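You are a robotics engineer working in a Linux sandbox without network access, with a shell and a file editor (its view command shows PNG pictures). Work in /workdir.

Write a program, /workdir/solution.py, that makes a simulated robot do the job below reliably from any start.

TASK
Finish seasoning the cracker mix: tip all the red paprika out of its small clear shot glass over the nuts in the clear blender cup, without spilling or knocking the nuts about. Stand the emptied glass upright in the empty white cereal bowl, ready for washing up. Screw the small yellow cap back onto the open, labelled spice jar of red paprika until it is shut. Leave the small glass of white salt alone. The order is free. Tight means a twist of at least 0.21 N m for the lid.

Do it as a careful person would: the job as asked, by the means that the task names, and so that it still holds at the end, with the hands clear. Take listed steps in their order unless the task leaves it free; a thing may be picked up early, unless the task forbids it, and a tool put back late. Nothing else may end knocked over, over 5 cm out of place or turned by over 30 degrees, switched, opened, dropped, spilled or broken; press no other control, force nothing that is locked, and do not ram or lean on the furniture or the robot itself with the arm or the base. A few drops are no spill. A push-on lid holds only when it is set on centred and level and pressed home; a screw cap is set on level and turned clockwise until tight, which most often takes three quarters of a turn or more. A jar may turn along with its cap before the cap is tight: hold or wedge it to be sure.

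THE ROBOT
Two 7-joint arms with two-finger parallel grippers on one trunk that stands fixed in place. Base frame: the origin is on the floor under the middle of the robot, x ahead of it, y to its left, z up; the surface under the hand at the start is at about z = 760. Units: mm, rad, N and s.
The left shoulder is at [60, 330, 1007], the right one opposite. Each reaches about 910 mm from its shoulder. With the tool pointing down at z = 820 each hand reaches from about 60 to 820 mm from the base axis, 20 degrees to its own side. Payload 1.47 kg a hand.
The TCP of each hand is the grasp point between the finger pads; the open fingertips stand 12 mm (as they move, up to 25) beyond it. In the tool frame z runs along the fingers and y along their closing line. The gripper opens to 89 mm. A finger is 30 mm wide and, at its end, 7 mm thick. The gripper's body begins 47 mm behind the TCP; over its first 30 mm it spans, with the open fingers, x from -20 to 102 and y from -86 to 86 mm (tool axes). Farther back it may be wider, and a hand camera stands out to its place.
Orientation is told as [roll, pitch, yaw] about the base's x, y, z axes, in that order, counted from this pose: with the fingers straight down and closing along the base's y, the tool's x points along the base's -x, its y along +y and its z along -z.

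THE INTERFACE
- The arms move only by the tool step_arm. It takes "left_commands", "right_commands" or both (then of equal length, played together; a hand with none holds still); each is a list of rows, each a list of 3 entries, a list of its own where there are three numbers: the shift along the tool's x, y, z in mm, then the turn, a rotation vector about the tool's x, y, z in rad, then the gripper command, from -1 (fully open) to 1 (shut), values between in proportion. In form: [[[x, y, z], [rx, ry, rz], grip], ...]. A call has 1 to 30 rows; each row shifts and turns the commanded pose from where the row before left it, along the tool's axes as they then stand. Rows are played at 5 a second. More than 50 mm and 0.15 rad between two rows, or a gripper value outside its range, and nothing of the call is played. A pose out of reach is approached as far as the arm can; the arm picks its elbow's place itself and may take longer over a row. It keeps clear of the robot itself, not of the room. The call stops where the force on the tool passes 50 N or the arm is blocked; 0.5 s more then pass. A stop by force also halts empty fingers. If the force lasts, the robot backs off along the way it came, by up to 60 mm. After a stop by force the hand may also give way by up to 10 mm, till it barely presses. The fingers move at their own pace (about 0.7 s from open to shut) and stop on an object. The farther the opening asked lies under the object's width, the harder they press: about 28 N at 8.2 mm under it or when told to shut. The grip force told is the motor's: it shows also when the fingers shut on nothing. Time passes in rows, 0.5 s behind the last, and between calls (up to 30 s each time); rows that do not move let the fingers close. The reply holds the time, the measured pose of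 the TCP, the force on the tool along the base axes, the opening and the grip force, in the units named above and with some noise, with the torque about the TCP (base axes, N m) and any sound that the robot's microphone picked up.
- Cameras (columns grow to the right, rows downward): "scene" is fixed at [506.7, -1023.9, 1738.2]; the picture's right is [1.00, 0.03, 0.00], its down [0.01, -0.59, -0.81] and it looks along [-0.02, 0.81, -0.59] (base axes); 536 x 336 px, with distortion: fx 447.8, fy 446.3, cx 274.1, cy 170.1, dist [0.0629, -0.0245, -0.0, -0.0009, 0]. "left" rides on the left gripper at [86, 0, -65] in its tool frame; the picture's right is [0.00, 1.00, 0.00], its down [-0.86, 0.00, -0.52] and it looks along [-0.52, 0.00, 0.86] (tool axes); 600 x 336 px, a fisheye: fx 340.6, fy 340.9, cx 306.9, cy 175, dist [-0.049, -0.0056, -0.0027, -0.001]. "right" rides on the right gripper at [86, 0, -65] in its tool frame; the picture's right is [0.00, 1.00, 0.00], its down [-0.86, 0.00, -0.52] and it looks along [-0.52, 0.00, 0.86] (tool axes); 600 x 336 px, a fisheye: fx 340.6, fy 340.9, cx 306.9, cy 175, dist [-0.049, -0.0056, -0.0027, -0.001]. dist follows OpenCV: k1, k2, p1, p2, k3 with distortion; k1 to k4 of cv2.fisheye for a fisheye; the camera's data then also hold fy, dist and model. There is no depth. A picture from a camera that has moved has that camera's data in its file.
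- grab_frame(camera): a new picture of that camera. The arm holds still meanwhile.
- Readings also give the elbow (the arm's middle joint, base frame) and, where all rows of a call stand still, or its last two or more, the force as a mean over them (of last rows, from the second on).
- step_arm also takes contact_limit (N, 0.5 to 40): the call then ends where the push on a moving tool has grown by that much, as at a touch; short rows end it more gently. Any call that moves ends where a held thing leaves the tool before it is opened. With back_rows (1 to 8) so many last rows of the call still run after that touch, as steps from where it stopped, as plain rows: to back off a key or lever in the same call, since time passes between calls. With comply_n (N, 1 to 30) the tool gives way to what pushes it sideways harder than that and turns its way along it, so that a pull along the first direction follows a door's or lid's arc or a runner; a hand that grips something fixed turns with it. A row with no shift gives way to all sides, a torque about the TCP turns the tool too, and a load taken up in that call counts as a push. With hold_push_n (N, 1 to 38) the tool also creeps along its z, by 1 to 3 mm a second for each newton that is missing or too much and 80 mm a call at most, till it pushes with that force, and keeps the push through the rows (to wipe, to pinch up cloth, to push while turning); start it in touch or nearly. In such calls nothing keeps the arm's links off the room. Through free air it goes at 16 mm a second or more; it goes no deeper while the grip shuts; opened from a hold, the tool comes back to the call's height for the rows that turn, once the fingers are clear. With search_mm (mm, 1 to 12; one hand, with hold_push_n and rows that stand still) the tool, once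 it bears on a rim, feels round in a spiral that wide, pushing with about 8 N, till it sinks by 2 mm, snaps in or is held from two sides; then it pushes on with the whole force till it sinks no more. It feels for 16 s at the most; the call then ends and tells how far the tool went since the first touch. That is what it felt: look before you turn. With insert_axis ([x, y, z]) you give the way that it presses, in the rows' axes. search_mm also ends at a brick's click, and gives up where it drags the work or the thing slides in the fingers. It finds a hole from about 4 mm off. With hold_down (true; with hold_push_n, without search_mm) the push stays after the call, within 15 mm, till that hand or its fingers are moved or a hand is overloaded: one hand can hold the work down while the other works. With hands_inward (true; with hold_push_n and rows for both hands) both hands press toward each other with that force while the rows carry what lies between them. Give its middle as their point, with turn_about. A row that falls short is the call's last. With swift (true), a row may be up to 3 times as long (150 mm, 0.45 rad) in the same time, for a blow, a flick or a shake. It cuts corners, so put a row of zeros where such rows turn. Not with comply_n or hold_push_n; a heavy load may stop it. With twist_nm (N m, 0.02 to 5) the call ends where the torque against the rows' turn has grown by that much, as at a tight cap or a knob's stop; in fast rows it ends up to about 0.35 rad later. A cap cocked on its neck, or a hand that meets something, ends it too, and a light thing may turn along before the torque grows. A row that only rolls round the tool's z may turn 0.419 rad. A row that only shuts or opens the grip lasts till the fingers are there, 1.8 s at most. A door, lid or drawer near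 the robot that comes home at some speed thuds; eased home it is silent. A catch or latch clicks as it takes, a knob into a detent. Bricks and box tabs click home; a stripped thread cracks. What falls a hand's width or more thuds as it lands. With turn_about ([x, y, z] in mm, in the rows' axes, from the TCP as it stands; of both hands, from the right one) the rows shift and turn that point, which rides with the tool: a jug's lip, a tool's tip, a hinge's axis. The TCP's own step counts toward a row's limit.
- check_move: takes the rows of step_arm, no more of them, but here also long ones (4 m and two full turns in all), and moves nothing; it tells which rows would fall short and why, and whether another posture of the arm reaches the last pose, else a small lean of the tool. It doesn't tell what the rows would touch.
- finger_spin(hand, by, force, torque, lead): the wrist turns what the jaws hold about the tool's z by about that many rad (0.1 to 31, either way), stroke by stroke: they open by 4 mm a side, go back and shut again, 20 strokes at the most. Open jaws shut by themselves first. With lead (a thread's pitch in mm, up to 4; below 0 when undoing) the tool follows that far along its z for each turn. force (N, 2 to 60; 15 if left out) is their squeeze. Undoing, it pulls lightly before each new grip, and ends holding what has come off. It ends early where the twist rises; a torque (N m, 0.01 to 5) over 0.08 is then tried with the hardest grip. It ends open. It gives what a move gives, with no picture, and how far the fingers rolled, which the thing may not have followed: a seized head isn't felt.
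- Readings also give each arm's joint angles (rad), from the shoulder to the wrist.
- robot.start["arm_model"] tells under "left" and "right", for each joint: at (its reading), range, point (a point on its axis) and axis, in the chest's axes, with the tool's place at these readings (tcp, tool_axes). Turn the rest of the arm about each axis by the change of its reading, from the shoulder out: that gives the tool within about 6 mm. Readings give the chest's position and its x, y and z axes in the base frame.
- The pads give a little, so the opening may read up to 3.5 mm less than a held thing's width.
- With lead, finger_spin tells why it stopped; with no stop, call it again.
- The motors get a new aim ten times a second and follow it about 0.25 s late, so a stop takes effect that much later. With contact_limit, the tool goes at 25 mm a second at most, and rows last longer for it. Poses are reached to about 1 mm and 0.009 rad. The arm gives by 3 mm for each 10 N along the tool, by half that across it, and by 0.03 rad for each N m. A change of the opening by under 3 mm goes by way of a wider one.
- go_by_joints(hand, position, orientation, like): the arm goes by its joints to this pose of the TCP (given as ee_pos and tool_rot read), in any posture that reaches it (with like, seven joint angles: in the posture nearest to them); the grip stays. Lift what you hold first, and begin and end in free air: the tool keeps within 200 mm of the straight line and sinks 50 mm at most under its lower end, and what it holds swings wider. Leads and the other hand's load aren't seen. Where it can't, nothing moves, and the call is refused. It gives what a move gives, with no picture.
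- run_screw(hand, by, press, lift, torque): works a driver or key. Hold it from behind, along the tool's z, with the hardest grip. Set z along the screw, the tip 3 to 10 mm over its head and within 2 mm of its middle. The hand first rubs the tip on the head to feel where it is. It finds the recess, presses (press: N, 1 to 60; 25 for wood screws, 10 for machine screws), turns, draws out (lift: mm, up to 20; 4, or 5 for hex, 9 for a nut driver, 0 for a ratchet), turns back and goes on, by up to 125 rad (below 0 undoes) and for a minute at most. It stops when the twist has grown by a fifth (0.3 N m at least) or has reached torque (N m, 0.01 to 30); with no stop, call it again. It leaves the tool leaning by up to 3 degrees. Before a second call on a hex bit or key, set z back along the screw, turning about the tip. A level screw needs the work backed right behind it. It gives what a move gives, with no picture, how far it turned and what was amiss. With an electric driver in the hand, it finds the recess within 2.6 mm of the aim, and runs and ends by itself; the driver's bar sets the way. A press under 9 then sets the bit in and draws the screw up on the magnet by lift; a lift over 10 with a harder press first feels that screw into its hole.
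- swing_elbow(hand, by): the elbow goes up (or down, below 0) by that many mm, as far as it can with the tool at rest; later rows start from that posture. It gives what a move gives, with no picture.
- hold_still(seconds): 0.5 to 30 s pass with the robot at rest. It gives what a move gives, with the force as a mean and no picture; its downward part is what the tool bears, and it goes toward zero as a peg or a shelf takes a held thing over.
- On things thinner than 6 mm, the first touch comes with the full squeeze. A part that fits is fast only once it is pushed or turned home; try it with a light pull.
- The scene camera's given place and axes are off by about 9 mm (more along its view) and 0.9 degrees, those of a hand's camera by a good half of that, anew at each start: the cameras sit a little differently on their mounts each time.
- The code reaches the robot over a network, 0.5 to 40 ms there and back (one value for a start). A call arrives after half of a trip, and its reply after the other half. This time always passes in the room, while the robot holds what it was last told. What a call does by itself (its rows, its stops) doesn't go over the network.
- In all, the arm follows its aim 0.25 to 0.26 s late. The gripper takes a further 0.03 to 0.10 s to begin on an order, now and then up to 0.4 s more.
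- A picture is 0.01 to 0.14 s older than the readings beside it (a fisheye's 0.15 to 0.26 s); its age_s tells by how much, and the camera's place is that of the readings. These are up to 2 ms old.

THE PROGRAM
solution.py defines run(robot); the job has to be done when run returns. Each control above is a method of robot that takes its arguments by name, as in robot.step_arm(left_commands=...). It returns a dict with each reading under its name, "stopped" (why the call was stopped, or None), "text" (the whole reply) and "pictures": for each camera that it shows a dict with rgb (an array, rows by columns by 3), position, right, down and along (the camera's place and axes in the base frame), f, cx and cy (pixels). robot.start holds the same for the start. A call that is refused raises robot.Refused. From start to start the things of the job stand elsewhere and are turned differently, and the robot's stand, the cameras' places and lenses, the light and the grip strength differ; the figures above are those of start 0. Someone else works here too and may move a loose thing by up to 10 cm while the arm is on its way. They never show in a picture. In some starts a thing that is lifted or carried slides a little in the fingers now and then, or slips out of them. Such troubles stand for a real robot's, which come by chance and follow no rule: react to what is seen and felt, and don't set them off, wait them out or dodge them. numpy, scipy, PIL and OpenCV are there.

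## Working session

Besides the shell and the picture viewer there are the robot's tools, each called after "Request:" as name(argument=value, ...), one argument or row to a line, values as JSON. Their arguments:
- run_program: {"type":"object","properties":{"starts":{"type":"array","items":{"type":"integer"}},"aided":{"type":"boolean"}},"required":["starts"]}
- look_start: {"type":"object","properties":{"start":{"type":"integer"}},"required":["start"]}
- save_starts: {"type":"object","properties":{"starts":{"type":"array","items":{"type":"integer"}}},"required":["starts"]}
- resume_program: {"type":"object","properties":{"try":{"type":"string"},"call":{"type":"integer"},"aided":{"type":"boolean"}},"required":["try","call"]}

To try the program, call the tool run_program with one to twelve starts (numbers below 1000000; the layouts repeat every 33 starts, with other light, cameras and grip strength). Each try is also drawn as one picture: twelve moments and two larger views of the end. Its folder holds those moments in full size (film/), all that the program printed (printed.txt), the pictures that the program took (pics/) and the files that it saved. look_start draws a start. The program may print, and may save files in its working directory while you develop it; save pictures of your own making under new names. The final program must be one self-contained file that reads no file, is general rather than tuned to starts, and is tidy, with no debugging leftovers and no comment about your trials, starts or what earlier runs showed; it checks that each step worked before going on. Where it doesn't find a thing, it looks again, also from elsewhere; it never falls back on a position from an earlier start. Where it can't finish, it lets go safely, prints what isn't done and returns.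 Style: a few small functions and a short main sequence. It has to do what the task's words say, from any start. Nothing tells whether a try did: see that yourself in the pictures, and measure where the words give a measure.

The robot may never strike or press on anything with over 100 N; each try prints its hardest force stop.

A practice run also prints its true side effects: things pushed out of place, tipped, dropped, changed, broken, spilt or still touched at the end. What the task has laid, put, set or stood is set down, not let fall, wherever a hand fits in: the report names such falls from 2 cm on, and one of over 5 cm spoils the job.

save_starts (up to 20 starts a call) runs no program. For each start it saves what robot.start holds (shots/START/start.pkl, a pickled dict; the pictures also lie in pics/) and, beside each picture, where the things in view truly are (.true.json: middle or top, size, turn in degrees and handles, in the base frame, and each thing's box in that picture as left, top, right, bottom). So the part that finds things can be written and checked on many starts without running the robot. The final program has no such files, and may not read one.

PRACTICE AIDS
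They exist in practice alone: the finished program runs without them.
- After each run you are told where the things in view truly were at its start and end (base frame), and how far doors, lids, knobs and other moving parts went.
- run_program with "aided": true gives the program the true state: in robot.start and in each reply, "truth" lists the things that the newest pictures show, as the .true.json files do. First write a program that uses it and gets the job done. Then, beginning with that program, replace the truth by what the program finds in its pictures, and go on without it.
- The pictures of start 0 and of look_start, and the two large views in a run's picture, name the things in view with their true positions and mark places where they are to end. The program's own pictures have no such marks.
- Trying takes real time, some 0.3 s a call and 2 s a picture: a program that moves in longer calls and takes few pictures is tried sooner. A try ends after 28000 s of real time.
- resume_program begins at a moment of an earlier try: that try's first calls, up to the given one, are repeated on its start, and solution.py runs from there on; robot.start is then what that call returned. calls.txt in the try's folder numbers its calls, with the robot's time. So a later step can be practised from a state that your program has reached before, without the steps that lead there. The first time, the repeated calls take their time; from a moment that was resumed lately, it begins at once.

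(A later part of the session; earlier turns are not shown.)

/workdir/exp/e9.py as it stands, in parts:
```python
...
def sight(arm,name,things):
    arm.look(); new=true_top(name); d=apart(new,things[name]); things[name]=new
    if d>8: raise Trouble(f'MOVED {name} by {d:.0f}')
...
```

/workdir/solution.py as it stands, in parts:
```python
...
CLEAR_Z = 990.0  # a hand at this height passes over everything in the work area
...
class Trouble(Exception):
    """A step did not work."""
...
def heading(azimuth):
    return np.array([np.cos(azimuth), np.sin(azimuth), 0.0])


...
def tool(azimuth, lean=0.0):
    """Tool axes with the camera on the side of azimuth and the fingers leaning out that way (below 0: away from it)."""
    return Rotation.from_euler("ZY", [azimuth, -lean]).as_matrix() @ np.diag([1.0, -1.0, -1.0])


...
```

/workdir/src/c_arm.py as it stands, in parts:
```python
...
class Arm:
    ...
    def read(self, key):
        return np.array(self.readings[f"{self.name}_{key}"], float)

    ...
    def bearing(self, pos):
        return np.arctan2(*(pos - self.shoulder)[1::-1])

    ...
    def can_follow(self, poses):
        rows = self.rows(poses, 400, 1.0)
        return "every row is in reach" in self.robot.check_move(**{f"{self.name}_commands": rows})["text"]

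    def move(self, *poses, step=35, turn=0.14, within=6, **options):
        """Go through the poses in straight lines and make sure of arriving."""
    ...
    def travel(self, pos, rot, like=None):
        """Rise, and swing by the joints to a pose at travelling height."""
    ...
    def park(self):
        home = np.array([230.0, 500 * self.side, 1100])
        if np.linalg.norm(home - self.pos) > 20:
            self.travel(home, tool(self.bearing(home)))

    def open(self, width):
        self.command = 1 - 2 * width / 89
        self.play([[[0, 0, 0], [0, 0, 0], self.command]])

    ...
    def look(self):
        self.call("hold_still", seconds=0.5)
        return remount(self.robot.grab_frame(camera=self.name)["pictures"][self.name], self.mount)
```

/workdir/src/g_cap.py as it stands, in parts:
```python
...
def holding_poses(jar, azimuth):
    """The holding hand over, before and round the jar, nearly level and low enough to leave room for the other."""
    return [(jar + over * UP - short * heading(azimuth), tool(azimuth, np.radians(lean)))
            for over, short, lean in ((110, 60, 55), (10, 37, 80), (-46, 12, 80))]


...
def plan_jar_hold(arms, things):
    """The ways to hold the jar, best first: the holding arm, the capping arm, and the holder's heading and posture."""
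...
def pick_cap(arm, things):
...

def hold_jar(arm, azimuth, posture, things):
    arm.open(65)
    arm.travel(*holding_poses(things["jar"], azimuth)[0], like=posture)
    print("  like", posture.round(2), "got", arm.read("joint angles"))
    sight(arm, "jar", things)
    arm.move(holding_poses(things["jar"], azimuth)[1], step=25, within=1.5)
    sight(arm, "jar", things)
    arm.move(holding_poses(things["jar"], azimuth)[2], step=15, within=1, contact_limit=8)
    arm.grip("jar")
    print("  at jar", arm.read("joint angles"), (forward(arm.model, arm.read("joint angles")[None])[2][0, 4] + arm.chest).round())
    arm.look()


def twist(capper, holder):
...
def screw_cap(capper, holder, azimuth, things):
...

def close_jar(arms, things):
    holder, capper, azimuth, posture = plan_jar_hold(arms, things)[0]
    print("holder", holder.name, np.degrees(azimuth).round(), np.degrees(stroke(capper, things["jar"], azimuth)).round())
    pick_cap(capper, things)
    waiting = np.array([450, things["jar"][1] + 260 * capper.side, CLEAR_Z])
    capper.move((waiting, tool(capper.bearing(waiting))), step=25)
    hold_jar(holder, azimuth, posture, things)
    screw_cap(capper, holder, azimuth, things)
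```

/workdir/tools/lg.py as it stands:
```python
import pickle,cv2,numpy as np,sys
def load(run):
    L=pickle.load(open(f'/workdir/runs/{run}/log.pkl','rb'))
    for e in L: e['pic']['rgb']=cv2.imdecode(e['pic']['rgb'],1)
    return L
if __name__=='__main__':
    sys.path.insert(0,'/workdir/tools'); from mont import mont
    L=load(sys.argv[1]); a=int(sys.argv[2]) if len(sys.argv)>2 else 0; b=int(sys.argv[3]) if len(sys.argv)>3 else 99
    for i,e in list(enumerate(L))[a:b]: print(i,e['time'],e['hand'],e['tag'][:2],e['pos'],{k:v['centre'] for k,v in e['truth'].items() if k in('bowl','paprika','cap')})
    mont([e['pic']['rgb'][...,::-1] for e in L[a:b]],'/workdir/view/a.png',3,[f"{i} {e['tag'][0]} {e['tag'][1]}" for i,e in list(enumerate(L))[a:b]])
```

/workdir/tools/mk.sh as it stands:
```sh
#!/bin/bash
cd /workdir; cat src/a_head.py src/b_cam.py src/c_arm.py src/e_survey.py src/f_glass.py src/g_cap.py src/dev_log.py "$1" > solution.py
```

Request:
run_program(
  starts=[2],
  aided=true,
)

```text
start 2: the program ran to its end; ended at 127 s after 52 calls; force stops 0; side effects: none; picture: runs/013_start2/film.png
truly, at the start (base frame, mm): paprika glass middle [791.0, 97.0, 816.0], turned -114.0 degrees; blender cup middle [698.0, 51.0, 838.0], turned -90.0 degrees; bowl top [361.0, -394.0, 768.0], turned -33.0 degrees; spice jar middle [315.0, 142.0, 810.0], turned 162.0 degrees
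truly, at the end (base frame, mm): paprika glass middle [791.0, 97.0, 816.0], turned -114.0 degrees; blender cup middle [698.0, 51.0, 838.0], turned -90.0 degrees; bowl top [361.0, -394.0, 768.0], turned -33.0 degrees; spice jar middle [315.0, 142.0, 810.0], turned 162.0 degrees; cereal bowl middle [361.0, -394.0, 794.0], turned -33.0 degrees
truly, parts that move: blender beater turns from 0 (shut) to 360 (open) degrees: -0 at the start, -0 to -0 on the way, -0 at the end
25 right 30.0 [ 1.3  0.4  0.3  2.7 -2.   1.5  3. ] [ 1.3 -0.6  0.2  2.8 -1.2  0.7  1.9] 4.6 every row is in reach
11 right 20.0 go_by_joints was refused: it found no way there; nothing moved
11 right 10.0 go_by_joints was refused: it found no way there; nothing moved
11 right 30.0 go_by_joints was refused: it found no way there; nothing moved
5 right 110.0 [ 1.2  0.9 -0.3  1.7  2.1  1.2 -2.5] [ 1.4  0.4 -0.4  1.8  1.4  0.9 -1.9] 5.3 every row is in reach
14 left -0.0 [ 1.7  0.4 -0.1  2.5 -1.5  1.4  2.9] [ 1.6 -0.3  0.   2.6 -1.   1.2  2.2] 4.5 every row is in reach
9 left -0.0 [ 1.6  0.5 -0.1  2.4 -1.5  1.4  2.9] [ 1.9 -0.3 -0.3  2.5 -1.1  1.2  2.2] 5.4 every row is in reach
20 right 0.0 [ 1.8  0.6 -0.2  2.1 -1.4  1.3  2.7] [ 1.5  0.1  0.1  2.2 -1.   1.2  2.2] 5.5 every row is in reach
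22 right 110.0 [ 1.   0.9  0.   1.6  2.   1.1 -2.5] [ 1.1  0.5 -0.1  1.7  1.3  0.8 -1.8] 4.0 every row is in reach
1 right 0.0 [ 1.2  0.9  0.   1.7 -1.8  1.2  2.6] [ 0.8  0.4  0.4  1.8 -1.3  1.1  2. ] 4.5 every row is in reach
8 right 90.0 [ 0.9  1.  -0.   1.5  2.2  0.9 -2.6] [ 1.   0.5 -0.2  1.6  1.4  0.6 -1.7] 4.2 every row is in reach
30 left -0.0 [ 1.4  0.5  0.   2.3 -1.6  1.4  2.8] [ 1.7 -0.1 -0.2  2.4 -1.2  1.1  2.1] 5.2 every row is in reach
29 right 0.0 [ 1.4  0.4  0.1  2.5 -1.7  1.4  2.9] [ 1.7 -0.3 -0.3  2.6 -1.2  1.2  2.1] 4.8 every row is in reach
7 right 0.0 [ 1.1  0.6  0.2  2.2 -1.9  1.4  2.8] [ 1.2 -0.   0.1  2.3 -1.2  1.   2.1] 5.7 every row is in reach
3 right 0.0 [ 1.7  0.6 -0.1  2.3 -1.5  1.4  2.8] [ 1.5 -0.1  0.   2.4 -1.1  1.2  2.2] 4.5 every row is in reach
31 right 100.0 [ 1.   0.9 -0.1  1.6  2.1  1.1 -2.5] [ 1.1  0.4 -0.2  1.7  1.4  0.8 -1.8] 3.7 every row is in reach
12 right 110.0 [ 0.5  0.8  0.   1.8  1.6  1.3 -2.6] [ 0.7  0.3 -0.3  1.9  1.2  1.2 -2.1] 4.9 every row is in reach
```

```bash
cd /workdir && python3 - <<'E'
s=open('src/g_cap.py').read()
old=s[s.index('def hold_jar('):s.index('    sight(arm, "jar", things)')]
s=s.replace(old,'''def hold_jar(arm, holds, things):
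    """Close the hand round the jar in the first of the holds that the arm gets to; tell its heading."""
    arm.open(65)
    for azimuth, posture in holds:
        poses = holding_poses(things["jar"], azimuth)
        try:
            arm.travel(*poses[0], like=posture)
        except Trouble:
            print("  refused", np.degrees(azimuth).round())
            continue
        if arm.can_follow(poses[1:]):
            break
        print("  cannot follow", np.degrees(azimuth).round())
    else:
        raise Trouble("the holding hand cannot get at the jar")
    print("holder", arm.name, np.degrees(azimuth).round(), posture.round(1))
''')
s=s.replace('''+ arm.chest).round())
    arm.look()
''','''+ arm.chest).round())
    arm.look()
    return azimuth
''')
old=s[s.index('def close_jar('):]
s=s.replace(old,'''def close_jar(arms, things):
    options = plan_jar_hold(arms, things)
    if not options:
        raise Trouble("the hands cannot get at the jar together")
    holder, capper = options[0][:2]
    pick_cap(capper, things)
    waiting = np.array([470, np.clip(things["jar"][1] + 250 * capper.side, -300, 520), CLEAR_Z])
    capper.move((waiting, tool(capper.bearing(waiting))), step=25)
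    azimuth = hold_jar(holder, [option[2:] for option in options if option[0] is holder], things)
    screw_cap(capper, holder, azimuth, things)


''')
open('src/g_cap.py','w').write(s)
s=open('src/c_arm.py').read()
s=s.replace("np.array([230.0, 500 * self.side, 1100])","np.array([320.0, 540 * self.side, 1080])")
open('src/c_arm.py','w').write(s)
E
tools/mk.sh exp/e9.py; python3 -m pyflakes solution.py 2>/dev/null | head
```

```text
(no output)
```

Request:
run_program(
  starts=[3,7,11,8],
  aided=true,
)

```text
start 3: the program ran to its end; ended at 269 s after 201 calls; force stops 0; side effects: none; picture: runs/014_start3/film.png
truly, at the start (base frame, mm): paprika glass middle [689.0, 152.0, 816.0], turned 9.0 degrees; blender cup middle [698.0, 51.0, 838.0], turned -90.0 degrees; bowl top [377.0, -360.0, 768.0], turned 19.0 degrees; spice jar middle [300.0, 71.0, 810.0], turned 60.0 degrees
truly, at the end (base frame, mm): paprika glass middle [376.0, -361.0, 796.0], turned 18.0 degrees; blender cup middle [698.0, 51.0, 838.0], turned -90.0 degrees; bowl top [377.0, -360.0, 768.0], turned 19.0 degrees; spice jar middle [300.0, 71.0, 810.0], turned 38.0 degrees; cereal bowl middle [377.0, -360.0, 794.0], turned 19.0 degrees; blender beater middle [610.0, 470.0, 788.0], turned to -0.0 degrees (shut 0.0, open 360.0); black blender lid middle [610.0, 470.0, 783.0], turned -70.0 degrees; wooden spatula middle [570.0, 740.0, 766.0], turned -82.0 degrees; sponge middle [575.0, -335.0, 776.0]
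truly, parts that move: blender beater turns from 0 (shut) to 360 (open) degrees: -0 at the start, -0 to -0 on the way, -0 at the end
glass left 45.0 [ 4.7  0.5 -3.1] 39.5 21.2 [-0.079  0.41   0.209  1.702  0.869  0.836 -1.644]
pour az 35.0
in hand [0.9 0.2 0.3]
set down [-1.6 -0.6  0.4]
holder right 0.0 [ 1.7  0.6 -0.1  2.3 -1.5  1.4  2.8]
  at jar [ 1.585  0.553 -0.003  2.278 -1.51   1.408  2.831] [ 56.  47. 926.]
touch [ 1.4 -0.1 26.1]
turned 311.0 0.0 [-0.22 -0.28 -0.29 -0.34 -0.4  -0.36 -0.39 -0.42 -0.42 -0.36 -0.33 -0.29
 -0.25 -0.34 -0.57 -0.6  -0.62 -0.63 -0.6  -0.6 ] [ 0.08 -0.02  0.57] [ 0.1  -0.09 -0.63] [301.0, 70.0, 855.0] 0

start 7: the program ran to its end; ended at 257 s after 194 calls; force stops 0; side effects: none; picture: runs/014_start7/film.png
truly, at the start (base frame, mm): paprika glass middle [717.0, -55.0, 816.0], turned 85.0 degrees; blender cup middle [648.0, 51.0, 838.0], turned -90.0 degrees; bowl top [393.0, -168.0, 768.0], turned 87.0 degrees; spice jar middle [421.0, 73.0, 810.0], turned -128.0 degrees
truly, at the end (base frame, mm): paprika glass middle [391.0, -164.0, 796.0], turned 118.0 degrees; blender cup middle [648.0, 51.0, 838.0], turned -90.0 degrees; bowl top [393.0, -168.0, 768.0], turned 87.0 degrees; spice jar middle [419.0, 74.0, 810.0], turned -155.0 degrees; blender beater middle [560.0, 470.0, 788.0], turned to -0.0 degrees (shut 0.0, open 360.0); black blender lid middle [560.0, 470.0, 783.0], turned -70.0 degrees; wooden spatula middle [520.0, 740.0, 766.0], turned -82.0 degrees; sponge middle [525.0, -335.0, 776.0]; pulse button middle [667.0, 583.0, 804.0], slid to -0.0 (shut 0.0, open 3.0); blender switch middle [659.0, 627.0, 804.0], turned to 0.0 degrees (shut 0.0, open 60.0)
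truly, parts that move: blender beater turns from 0 (shut) to 360 (open) degrees: -0 at the start, -0 to -0 on the way, -0 at the end; pulse button slides from 0 (shut) to 3 (open) mm: -0 at the start, -0 to -0 on the way, -0 at the end; blender switch turns from 0 (shut) to 60 (open) degrees: 0 at the start, 0 to 0 on the way, 0 at the end; dehydrator heat dial turns from 0 (shut) to 300 (open) degrees: 0 at the start, 0 to 0 on the way, 0 at the end
glass right 45.0 [ 5.8 -0.  -2.2] 40.7 27.7 [ 0.185  0.461  0.204  1.703  0.759  0.375 -1.129]
pour az -35.0
in hand [ 0.  -0.5  0.7]
set down [-1.2  1.2  1.3]
holder right 0.0 [ 1.1  0.6  0.2  2.2 -1.9  1.4  2.8]
  at jar [ 1.258  0.585  0.009  2.206 -1.799  1.307  2.796] [179.  48. 927.]
touch [ 0.2 -0.4  7.2]
turned 254.0 0.04 [-0.26 -0.3  -0.36 -0.36 -0.4  -0.44 -0.42 -0.41 -0.41 -0.4  -0.5  -0.8
 -0.97 -1.01 -0.85 -0.79 -0.76 -0.82 -0.68 -0.68] [-0.01  0.11  0.64] [-0.11  0.01 -0.65] [420.0, 74.0, 855.0] 0

start 11: the program ran to its end; ended at 172 s after 121 calls; force stops 0; side effects: spice jar is still touched; spice jar/cap is still touched; picture: runs/014_start11/film.png
truly, at the start (base frame, mm): paprika glass middle [719.0, 285.0, 816.0], turned 102.0 degrees; blender cup middle [648.0, 151.0, 838.0], turned -90.0 degrees; bowl top [315.0, -261.0, 768.0], turned 19.0 degrees; spice jar middle [257.0, 224.0, 810.0], turned -121.0 degrees; salt glass middle [569.0, 226.0, 816.0], turned -90.0 degrees; macadamia nut middle [653.0, 186.0, 864.0], turned 174.0 degrees; macadamia nut middle [641.0, 156.0, 860.0], turned 30.0 degrees; macadamia nut middle [658.0, 167.0, 861.0], turned 39.0 degrees; macadamia nut middle [638.0, 118.0, 862.0], turned 95.0 degrees; macadamia nut middle [652.0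, 134.0, 862.0], turned 25.0 degrees; macadamia nut middle [672.0, 181.0, 861.0], turned -33.0 degrees; macadamia nut middle [671.0, 157.0, 868.0], turned -2.0 degrees; macadamia nut middle [654.0, 114.0, 871.0], turned 177.0 degrees; macadamia nut middle [672.0, 140.0, 868.0], turned -2.0 degrees
truly, at the end (base frame, mm): paprika glass middle [315.0, -272.0, 796.0], turned 65.0 degrees; blender cup middle [648.0, 151.0, 838.0], turned -90.0 degrees; spice jar middle [257.0, 225.0, 810.0], turned -121.0 degrees; lid middle [257.0, 226.0, 861.0], turned 7.0 degrees; salt glass middle [569.0, 226.0, 816.0], turned -90.0 degrees; macadamia nut middle [641.0, 156.0, 860.0], turned 29.0 degrees; teaspoon middle [597.0, 46.0, 795.0], turned 36.0 degrees; bamboo chopping board middle [644.0, 159.0, 774.0], turned -90.0 degrees; macadamia nut middle [653.0, 133.0, 862.0], turned 31.0 degrees; macadamia nut middle [654.0, 114.0, 871.0], turned 178.0 degrees; macadamia nut middle [671.0, 157.0, 868.0], turned -2.0 degrees; macadamia nut middle [672.0, 140.0, 868.0], turned -2.0 degrees
truly, parts that move: blender beater turns from 0 (shut) to 360 (open) degrees: -0 at the start, -0 to -0 on the way, -0 at the end; dehydrator heat dial turns from 0 (shut) to 300 (open) degrees: 0 at the start, 0 to 0 on the way, 0 at the end; blender switch turns from 0 (shut) to 60 (open) degrees: 0 at the start, 0 to 0 on the way, 0 at the end; pulse button slides from 0 (shut) to 3 (open) mm: -0 at the start, -0 to -0 on the way, -0 at the end
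glass left 45.0 [ 5.6  0.3 -2.9] 40.0 23.2 [-0.009  0.284  0.105  1.963  0.935  0.213 -1.145]
pour az 35.0
in hand [4.7 1.8 3. ]
set down [-0.8 -0.7  1. ]
  refused 20.0
  refused 10.0
holder right 30.0 [ 1.1  0.7  0.5  2.2 -2.1  1.4  2.7]
  at jar [ 1.194  0.656  0.4    2.166 -2.115  1.41   2.709] [ 62.  76. 925.]
TROUBLE the cap did not meet the jar 171.7 ['close_jar:515', 'screw_cap:480'] ["left joints allow a turn about the tool's z of: [5.585, -2.443]", 'head pan, tilt: [0.15, 0.967]']
[(array([257. , 226. , 867.2]), array([ 0.25 , -0.846,  0.276,  2.993,  0.244,  0.99 ,  1.316])), (array([246. , 218.6, 814. ]), array([ 1.194,  0.656,  0.4  ,  2.166, -2.115,  1.408,  2.707]))]

start 8: the program ran to its end; ended at 69 s after 58 calls; force stops 0; side effects: paprika glass is still touched; picture: runs/014_start8/film.png
truly, at the start (base frame, mm): paprika glass middle [895.0, -47.0, 788.0], turned 76.0 degrees; blender cup middle [748.0, 51.0, 838.0], turned -90.0 degrees; bowl top [407.0, -284.0, 768.0], turned -49.0 degrees; spice jar middle [466.0, 330.0, 810.0], turned 170.0 degrees; dehydrator timer dial middle [879.0, -628.0, 975.0], turned to 0.0 degrees (shut 0.0, open 300.0)
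truly, at the end (base frame, mm): paprika glass middle [644.0, -6.0, 956.0], turned 83.0 degrees; blender cup middle [748.0, 51.0, 838.0], turned -90.0 degrees; bowl top [407.0, -284.0, 768.0], turned -49.0 degrees; spice jar middle [466.0, 330.0, 810.0], turned 170.0 degrees; macadamia nut middle [720.0, 29.0, 861.0], turned 117.0 degrees; macadamia nut middle [718.0, 53.0, 867.0], turned 6.0 degrees; macadamia nut middle [713.0, 42.0, 858.0], turned 15.0 degrees; macadamia nut middle [738.0, 18.0, 862.0], turned 95.0 degrees; macadamia nut middle [754.0, 14.0, 871.0], turned 177.0 degrees; macadamia nut middle [732.0, 39.0, 859.0], turned 166.0 degrees; macadamia nut middle [724.0, 69.0, 865.0], turned 160.0 degrees; macadamia nut middle [731.0, 24.0, 846.0], turned -126.0 degrees; macadamia nut middle [752.0, 34.0, 862.0], turned 25.0 degrees; macadamia nut middle [741.0, 56.0, 860.0], turned 30.0 degrees; macadamia nut middle [774.0, 19.0, 870.0], turned 39.0 degrees; macadamia nut middle [763.0, 17.0, 855.0], turned 1.0 degrees
truly, parts that move: dehydrator timer dial turns from 0 (shut) to 300 (open) degrees: 0 at the start, 0 to 0 on the way, 0 at the end
glass right 60.0 [-0.1 -0.1  8.7] 39.7 27.5 [ 0.236  1.056  0.18   0.963  0.086  0.089 -0.271]
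TROUBLE the glass cannot be tipped over the cup 69.0 ['glass:564', 'pour:350', 'plan_pour:343'] []
[(array([ 320.1,  540. , 1080.1]), array([-0.693, -0.487,  0.01 ,  2.176,  0.003,  1.452, -0.003])), (array([651.2,  -2.4, 988.1]), array([ 0.511,  0.333, -0.005,  1.789,  0.002,  0.442,  0.002]))]
```

```bash
cd /workdir; cat > tools/inhand.py <<'E'
import sys; sys.path[:0]=['/workdir/tools']
from lg import load
import numpy as np
for run in sys.argv[1:]:
    print(run)
    for i,e in enumerate(load(run)):
        if i<10: continue
        o=''
        for k in('paprika','cap'):
            t=e['truth'].get(k)
            if t and np.linalg.norm(np.array(t['centre'])-e['pos'])<70 : o+=f" {k} {(e['rot'].T@(np.array(t['centre'])-e['pos'])).round(1)} tilt {t['tilt']} tool {np.degrees(np.arccos(-e['rot'][2,2])):.0f} age {e['time']-t['time']:.0f} w {e['width']}"
        if o: print(' ',i,e['time'],e['hand'],e['tag'][:2],o)
E
python3 tools/inhand.py 014_start3 014_start7 014_start11; python3 tools/lg.py 014_start11 10 28 >/dev/null
```

```text
014_start3
  12 66.7 left ['sight', 'pour']  paprika [-13.8   0.1  17. ] tilt 12 tool 33 age 0 w 39.5
  13 73.1 left ['pour', 'glass']  paprika [-14.7   0.6  17. ] tilt 45 tool 0 age 0 w 39.5
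  14 91.9 left ['pour', 'glass']  paprika [-14.8   0.6  17.2] tilt 45 tool 0 age 0 w 39.5
  15 100.4 left ['sight', 'stand_in_bowl']  paprika [-13.8   0.5  17.3] tilt 12 tool 33 age 0 w 39.5
  16 103.4 left ['sight', 'stand_in_bowl']  paprika [-13.9   0.3  17.9] tilt 1 tool 45 age 0 w 39.5
  19 131.3 left ['sight', 'pick_cap']  cap [ 0.  -0.8 68.4] tilt 0 tool 0 age 0 w 61.8
  20 139.3 left ['pick_cap', 'close_jar']  cap [ 0.1  0.6 17.4] tilt 0 tool 0 age 0 w 38.7
  24 163.2 left ['sight', 'screw_cap']  cap [-0.   0.2 17.3] tilt 0 tool 0 age 0 w 38.7
  25 167.3 right ['screw_cap', 'close_jar']  cap [69.  -1.4  2.3] tilt 0 tool 80 age 0 w 42.7
  26 258.2 right ['screw_cap', 'close_jar']  cap [43.2 -0.   6.6] tilt 0 tool 80 age 0 w 42.4
014_start7
  12 66.2 right ['sight', 'pour']  paprika [-14.2  -0.2  17. ] tilt 12 tool 33 age 0 w 40.7
  13 72.6 right ['pour', 'glass']  paprika [-14.3  -0.7  16.3] tilt 45 tool 0 age 0 w 40.7
  14 91.3 right ['pour', 'glass']  paprika [-13.3  -0.3  18. ] tilt 40 tool 0 age 0 w 40.5
  15 99.3 right ['sight', 'stand_in_bowl']  paprika [-13.5  -0.8  17.8] tilt 7 tool 33 age 0 w 40.1
  16 102.1 right ['sight', 'stand_in_bowl']  paprika [-13.7  -0.5  17.4] tilt 6 tool 45 age 0 w 40.1
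  19 125.1 left ['sight', 'pick_cap']  cap [ 0.   0.2 68.5] tilt 0 tool 0 age 0 w 61.9
  20 133.8 left ['pick_cap', 'close_jar']  cap [ 0.1 -0.4 18. ] tilt 0 tool 0 age 0 w 38.7
  24 156.8 left ['sight', 'screw_cap']  cap [0.3 0.5 9.3] tilt 0 tool 0 age 0 w 38.5
  26 246.8 right ['screw_cap', 'close_jar']  cap [41.7 -0.5  2. ] tilt 0 tool 80 age 0 w 42.5
014_start11
  12 68.3 left ['sight', 'pour']  paprika [-13.9   0.3  17.2] tilt 12 tool 33 age 0 w 40.0
  13 74.7 left ['pour', 'glass']  paprika [-14.    0.3  16.8] tilt 45 tool 0 age 0 w 40.0
  14 94.1 left ['pour', 'glass']  paprika [-9.6  1.7 19.4] tilt 36 tool 0 age 0 w 39.6
  15 103.5 left ['sight', 'stand_in_bowl']  paprika [-9.8  2.2 19.3] tilt 5 tool 33 age 0 w 39.6
  16 106.3 left ['sight', 'stand_in_bowl']  paprika [-11.7   2.3  17.1] tilt 15 tool 45 age 0 w 39.6
  19 128.8 left ['sight', 'pick_cap']  cap [-0.4  0.  68.7] tilt 0 tool 0 age 0 w 61.5
  20 137.5 left ['pick_cap', 'close_jar']  cap [-0.5  0.2 12.3] tilt 0 tool 0 age 0 w 38.7
  24 163.2 left ['sight', 'screw_cap']  cap [-0.8  0.3  6.2] tilt 0 tool 0 age 0 w 38.4
```

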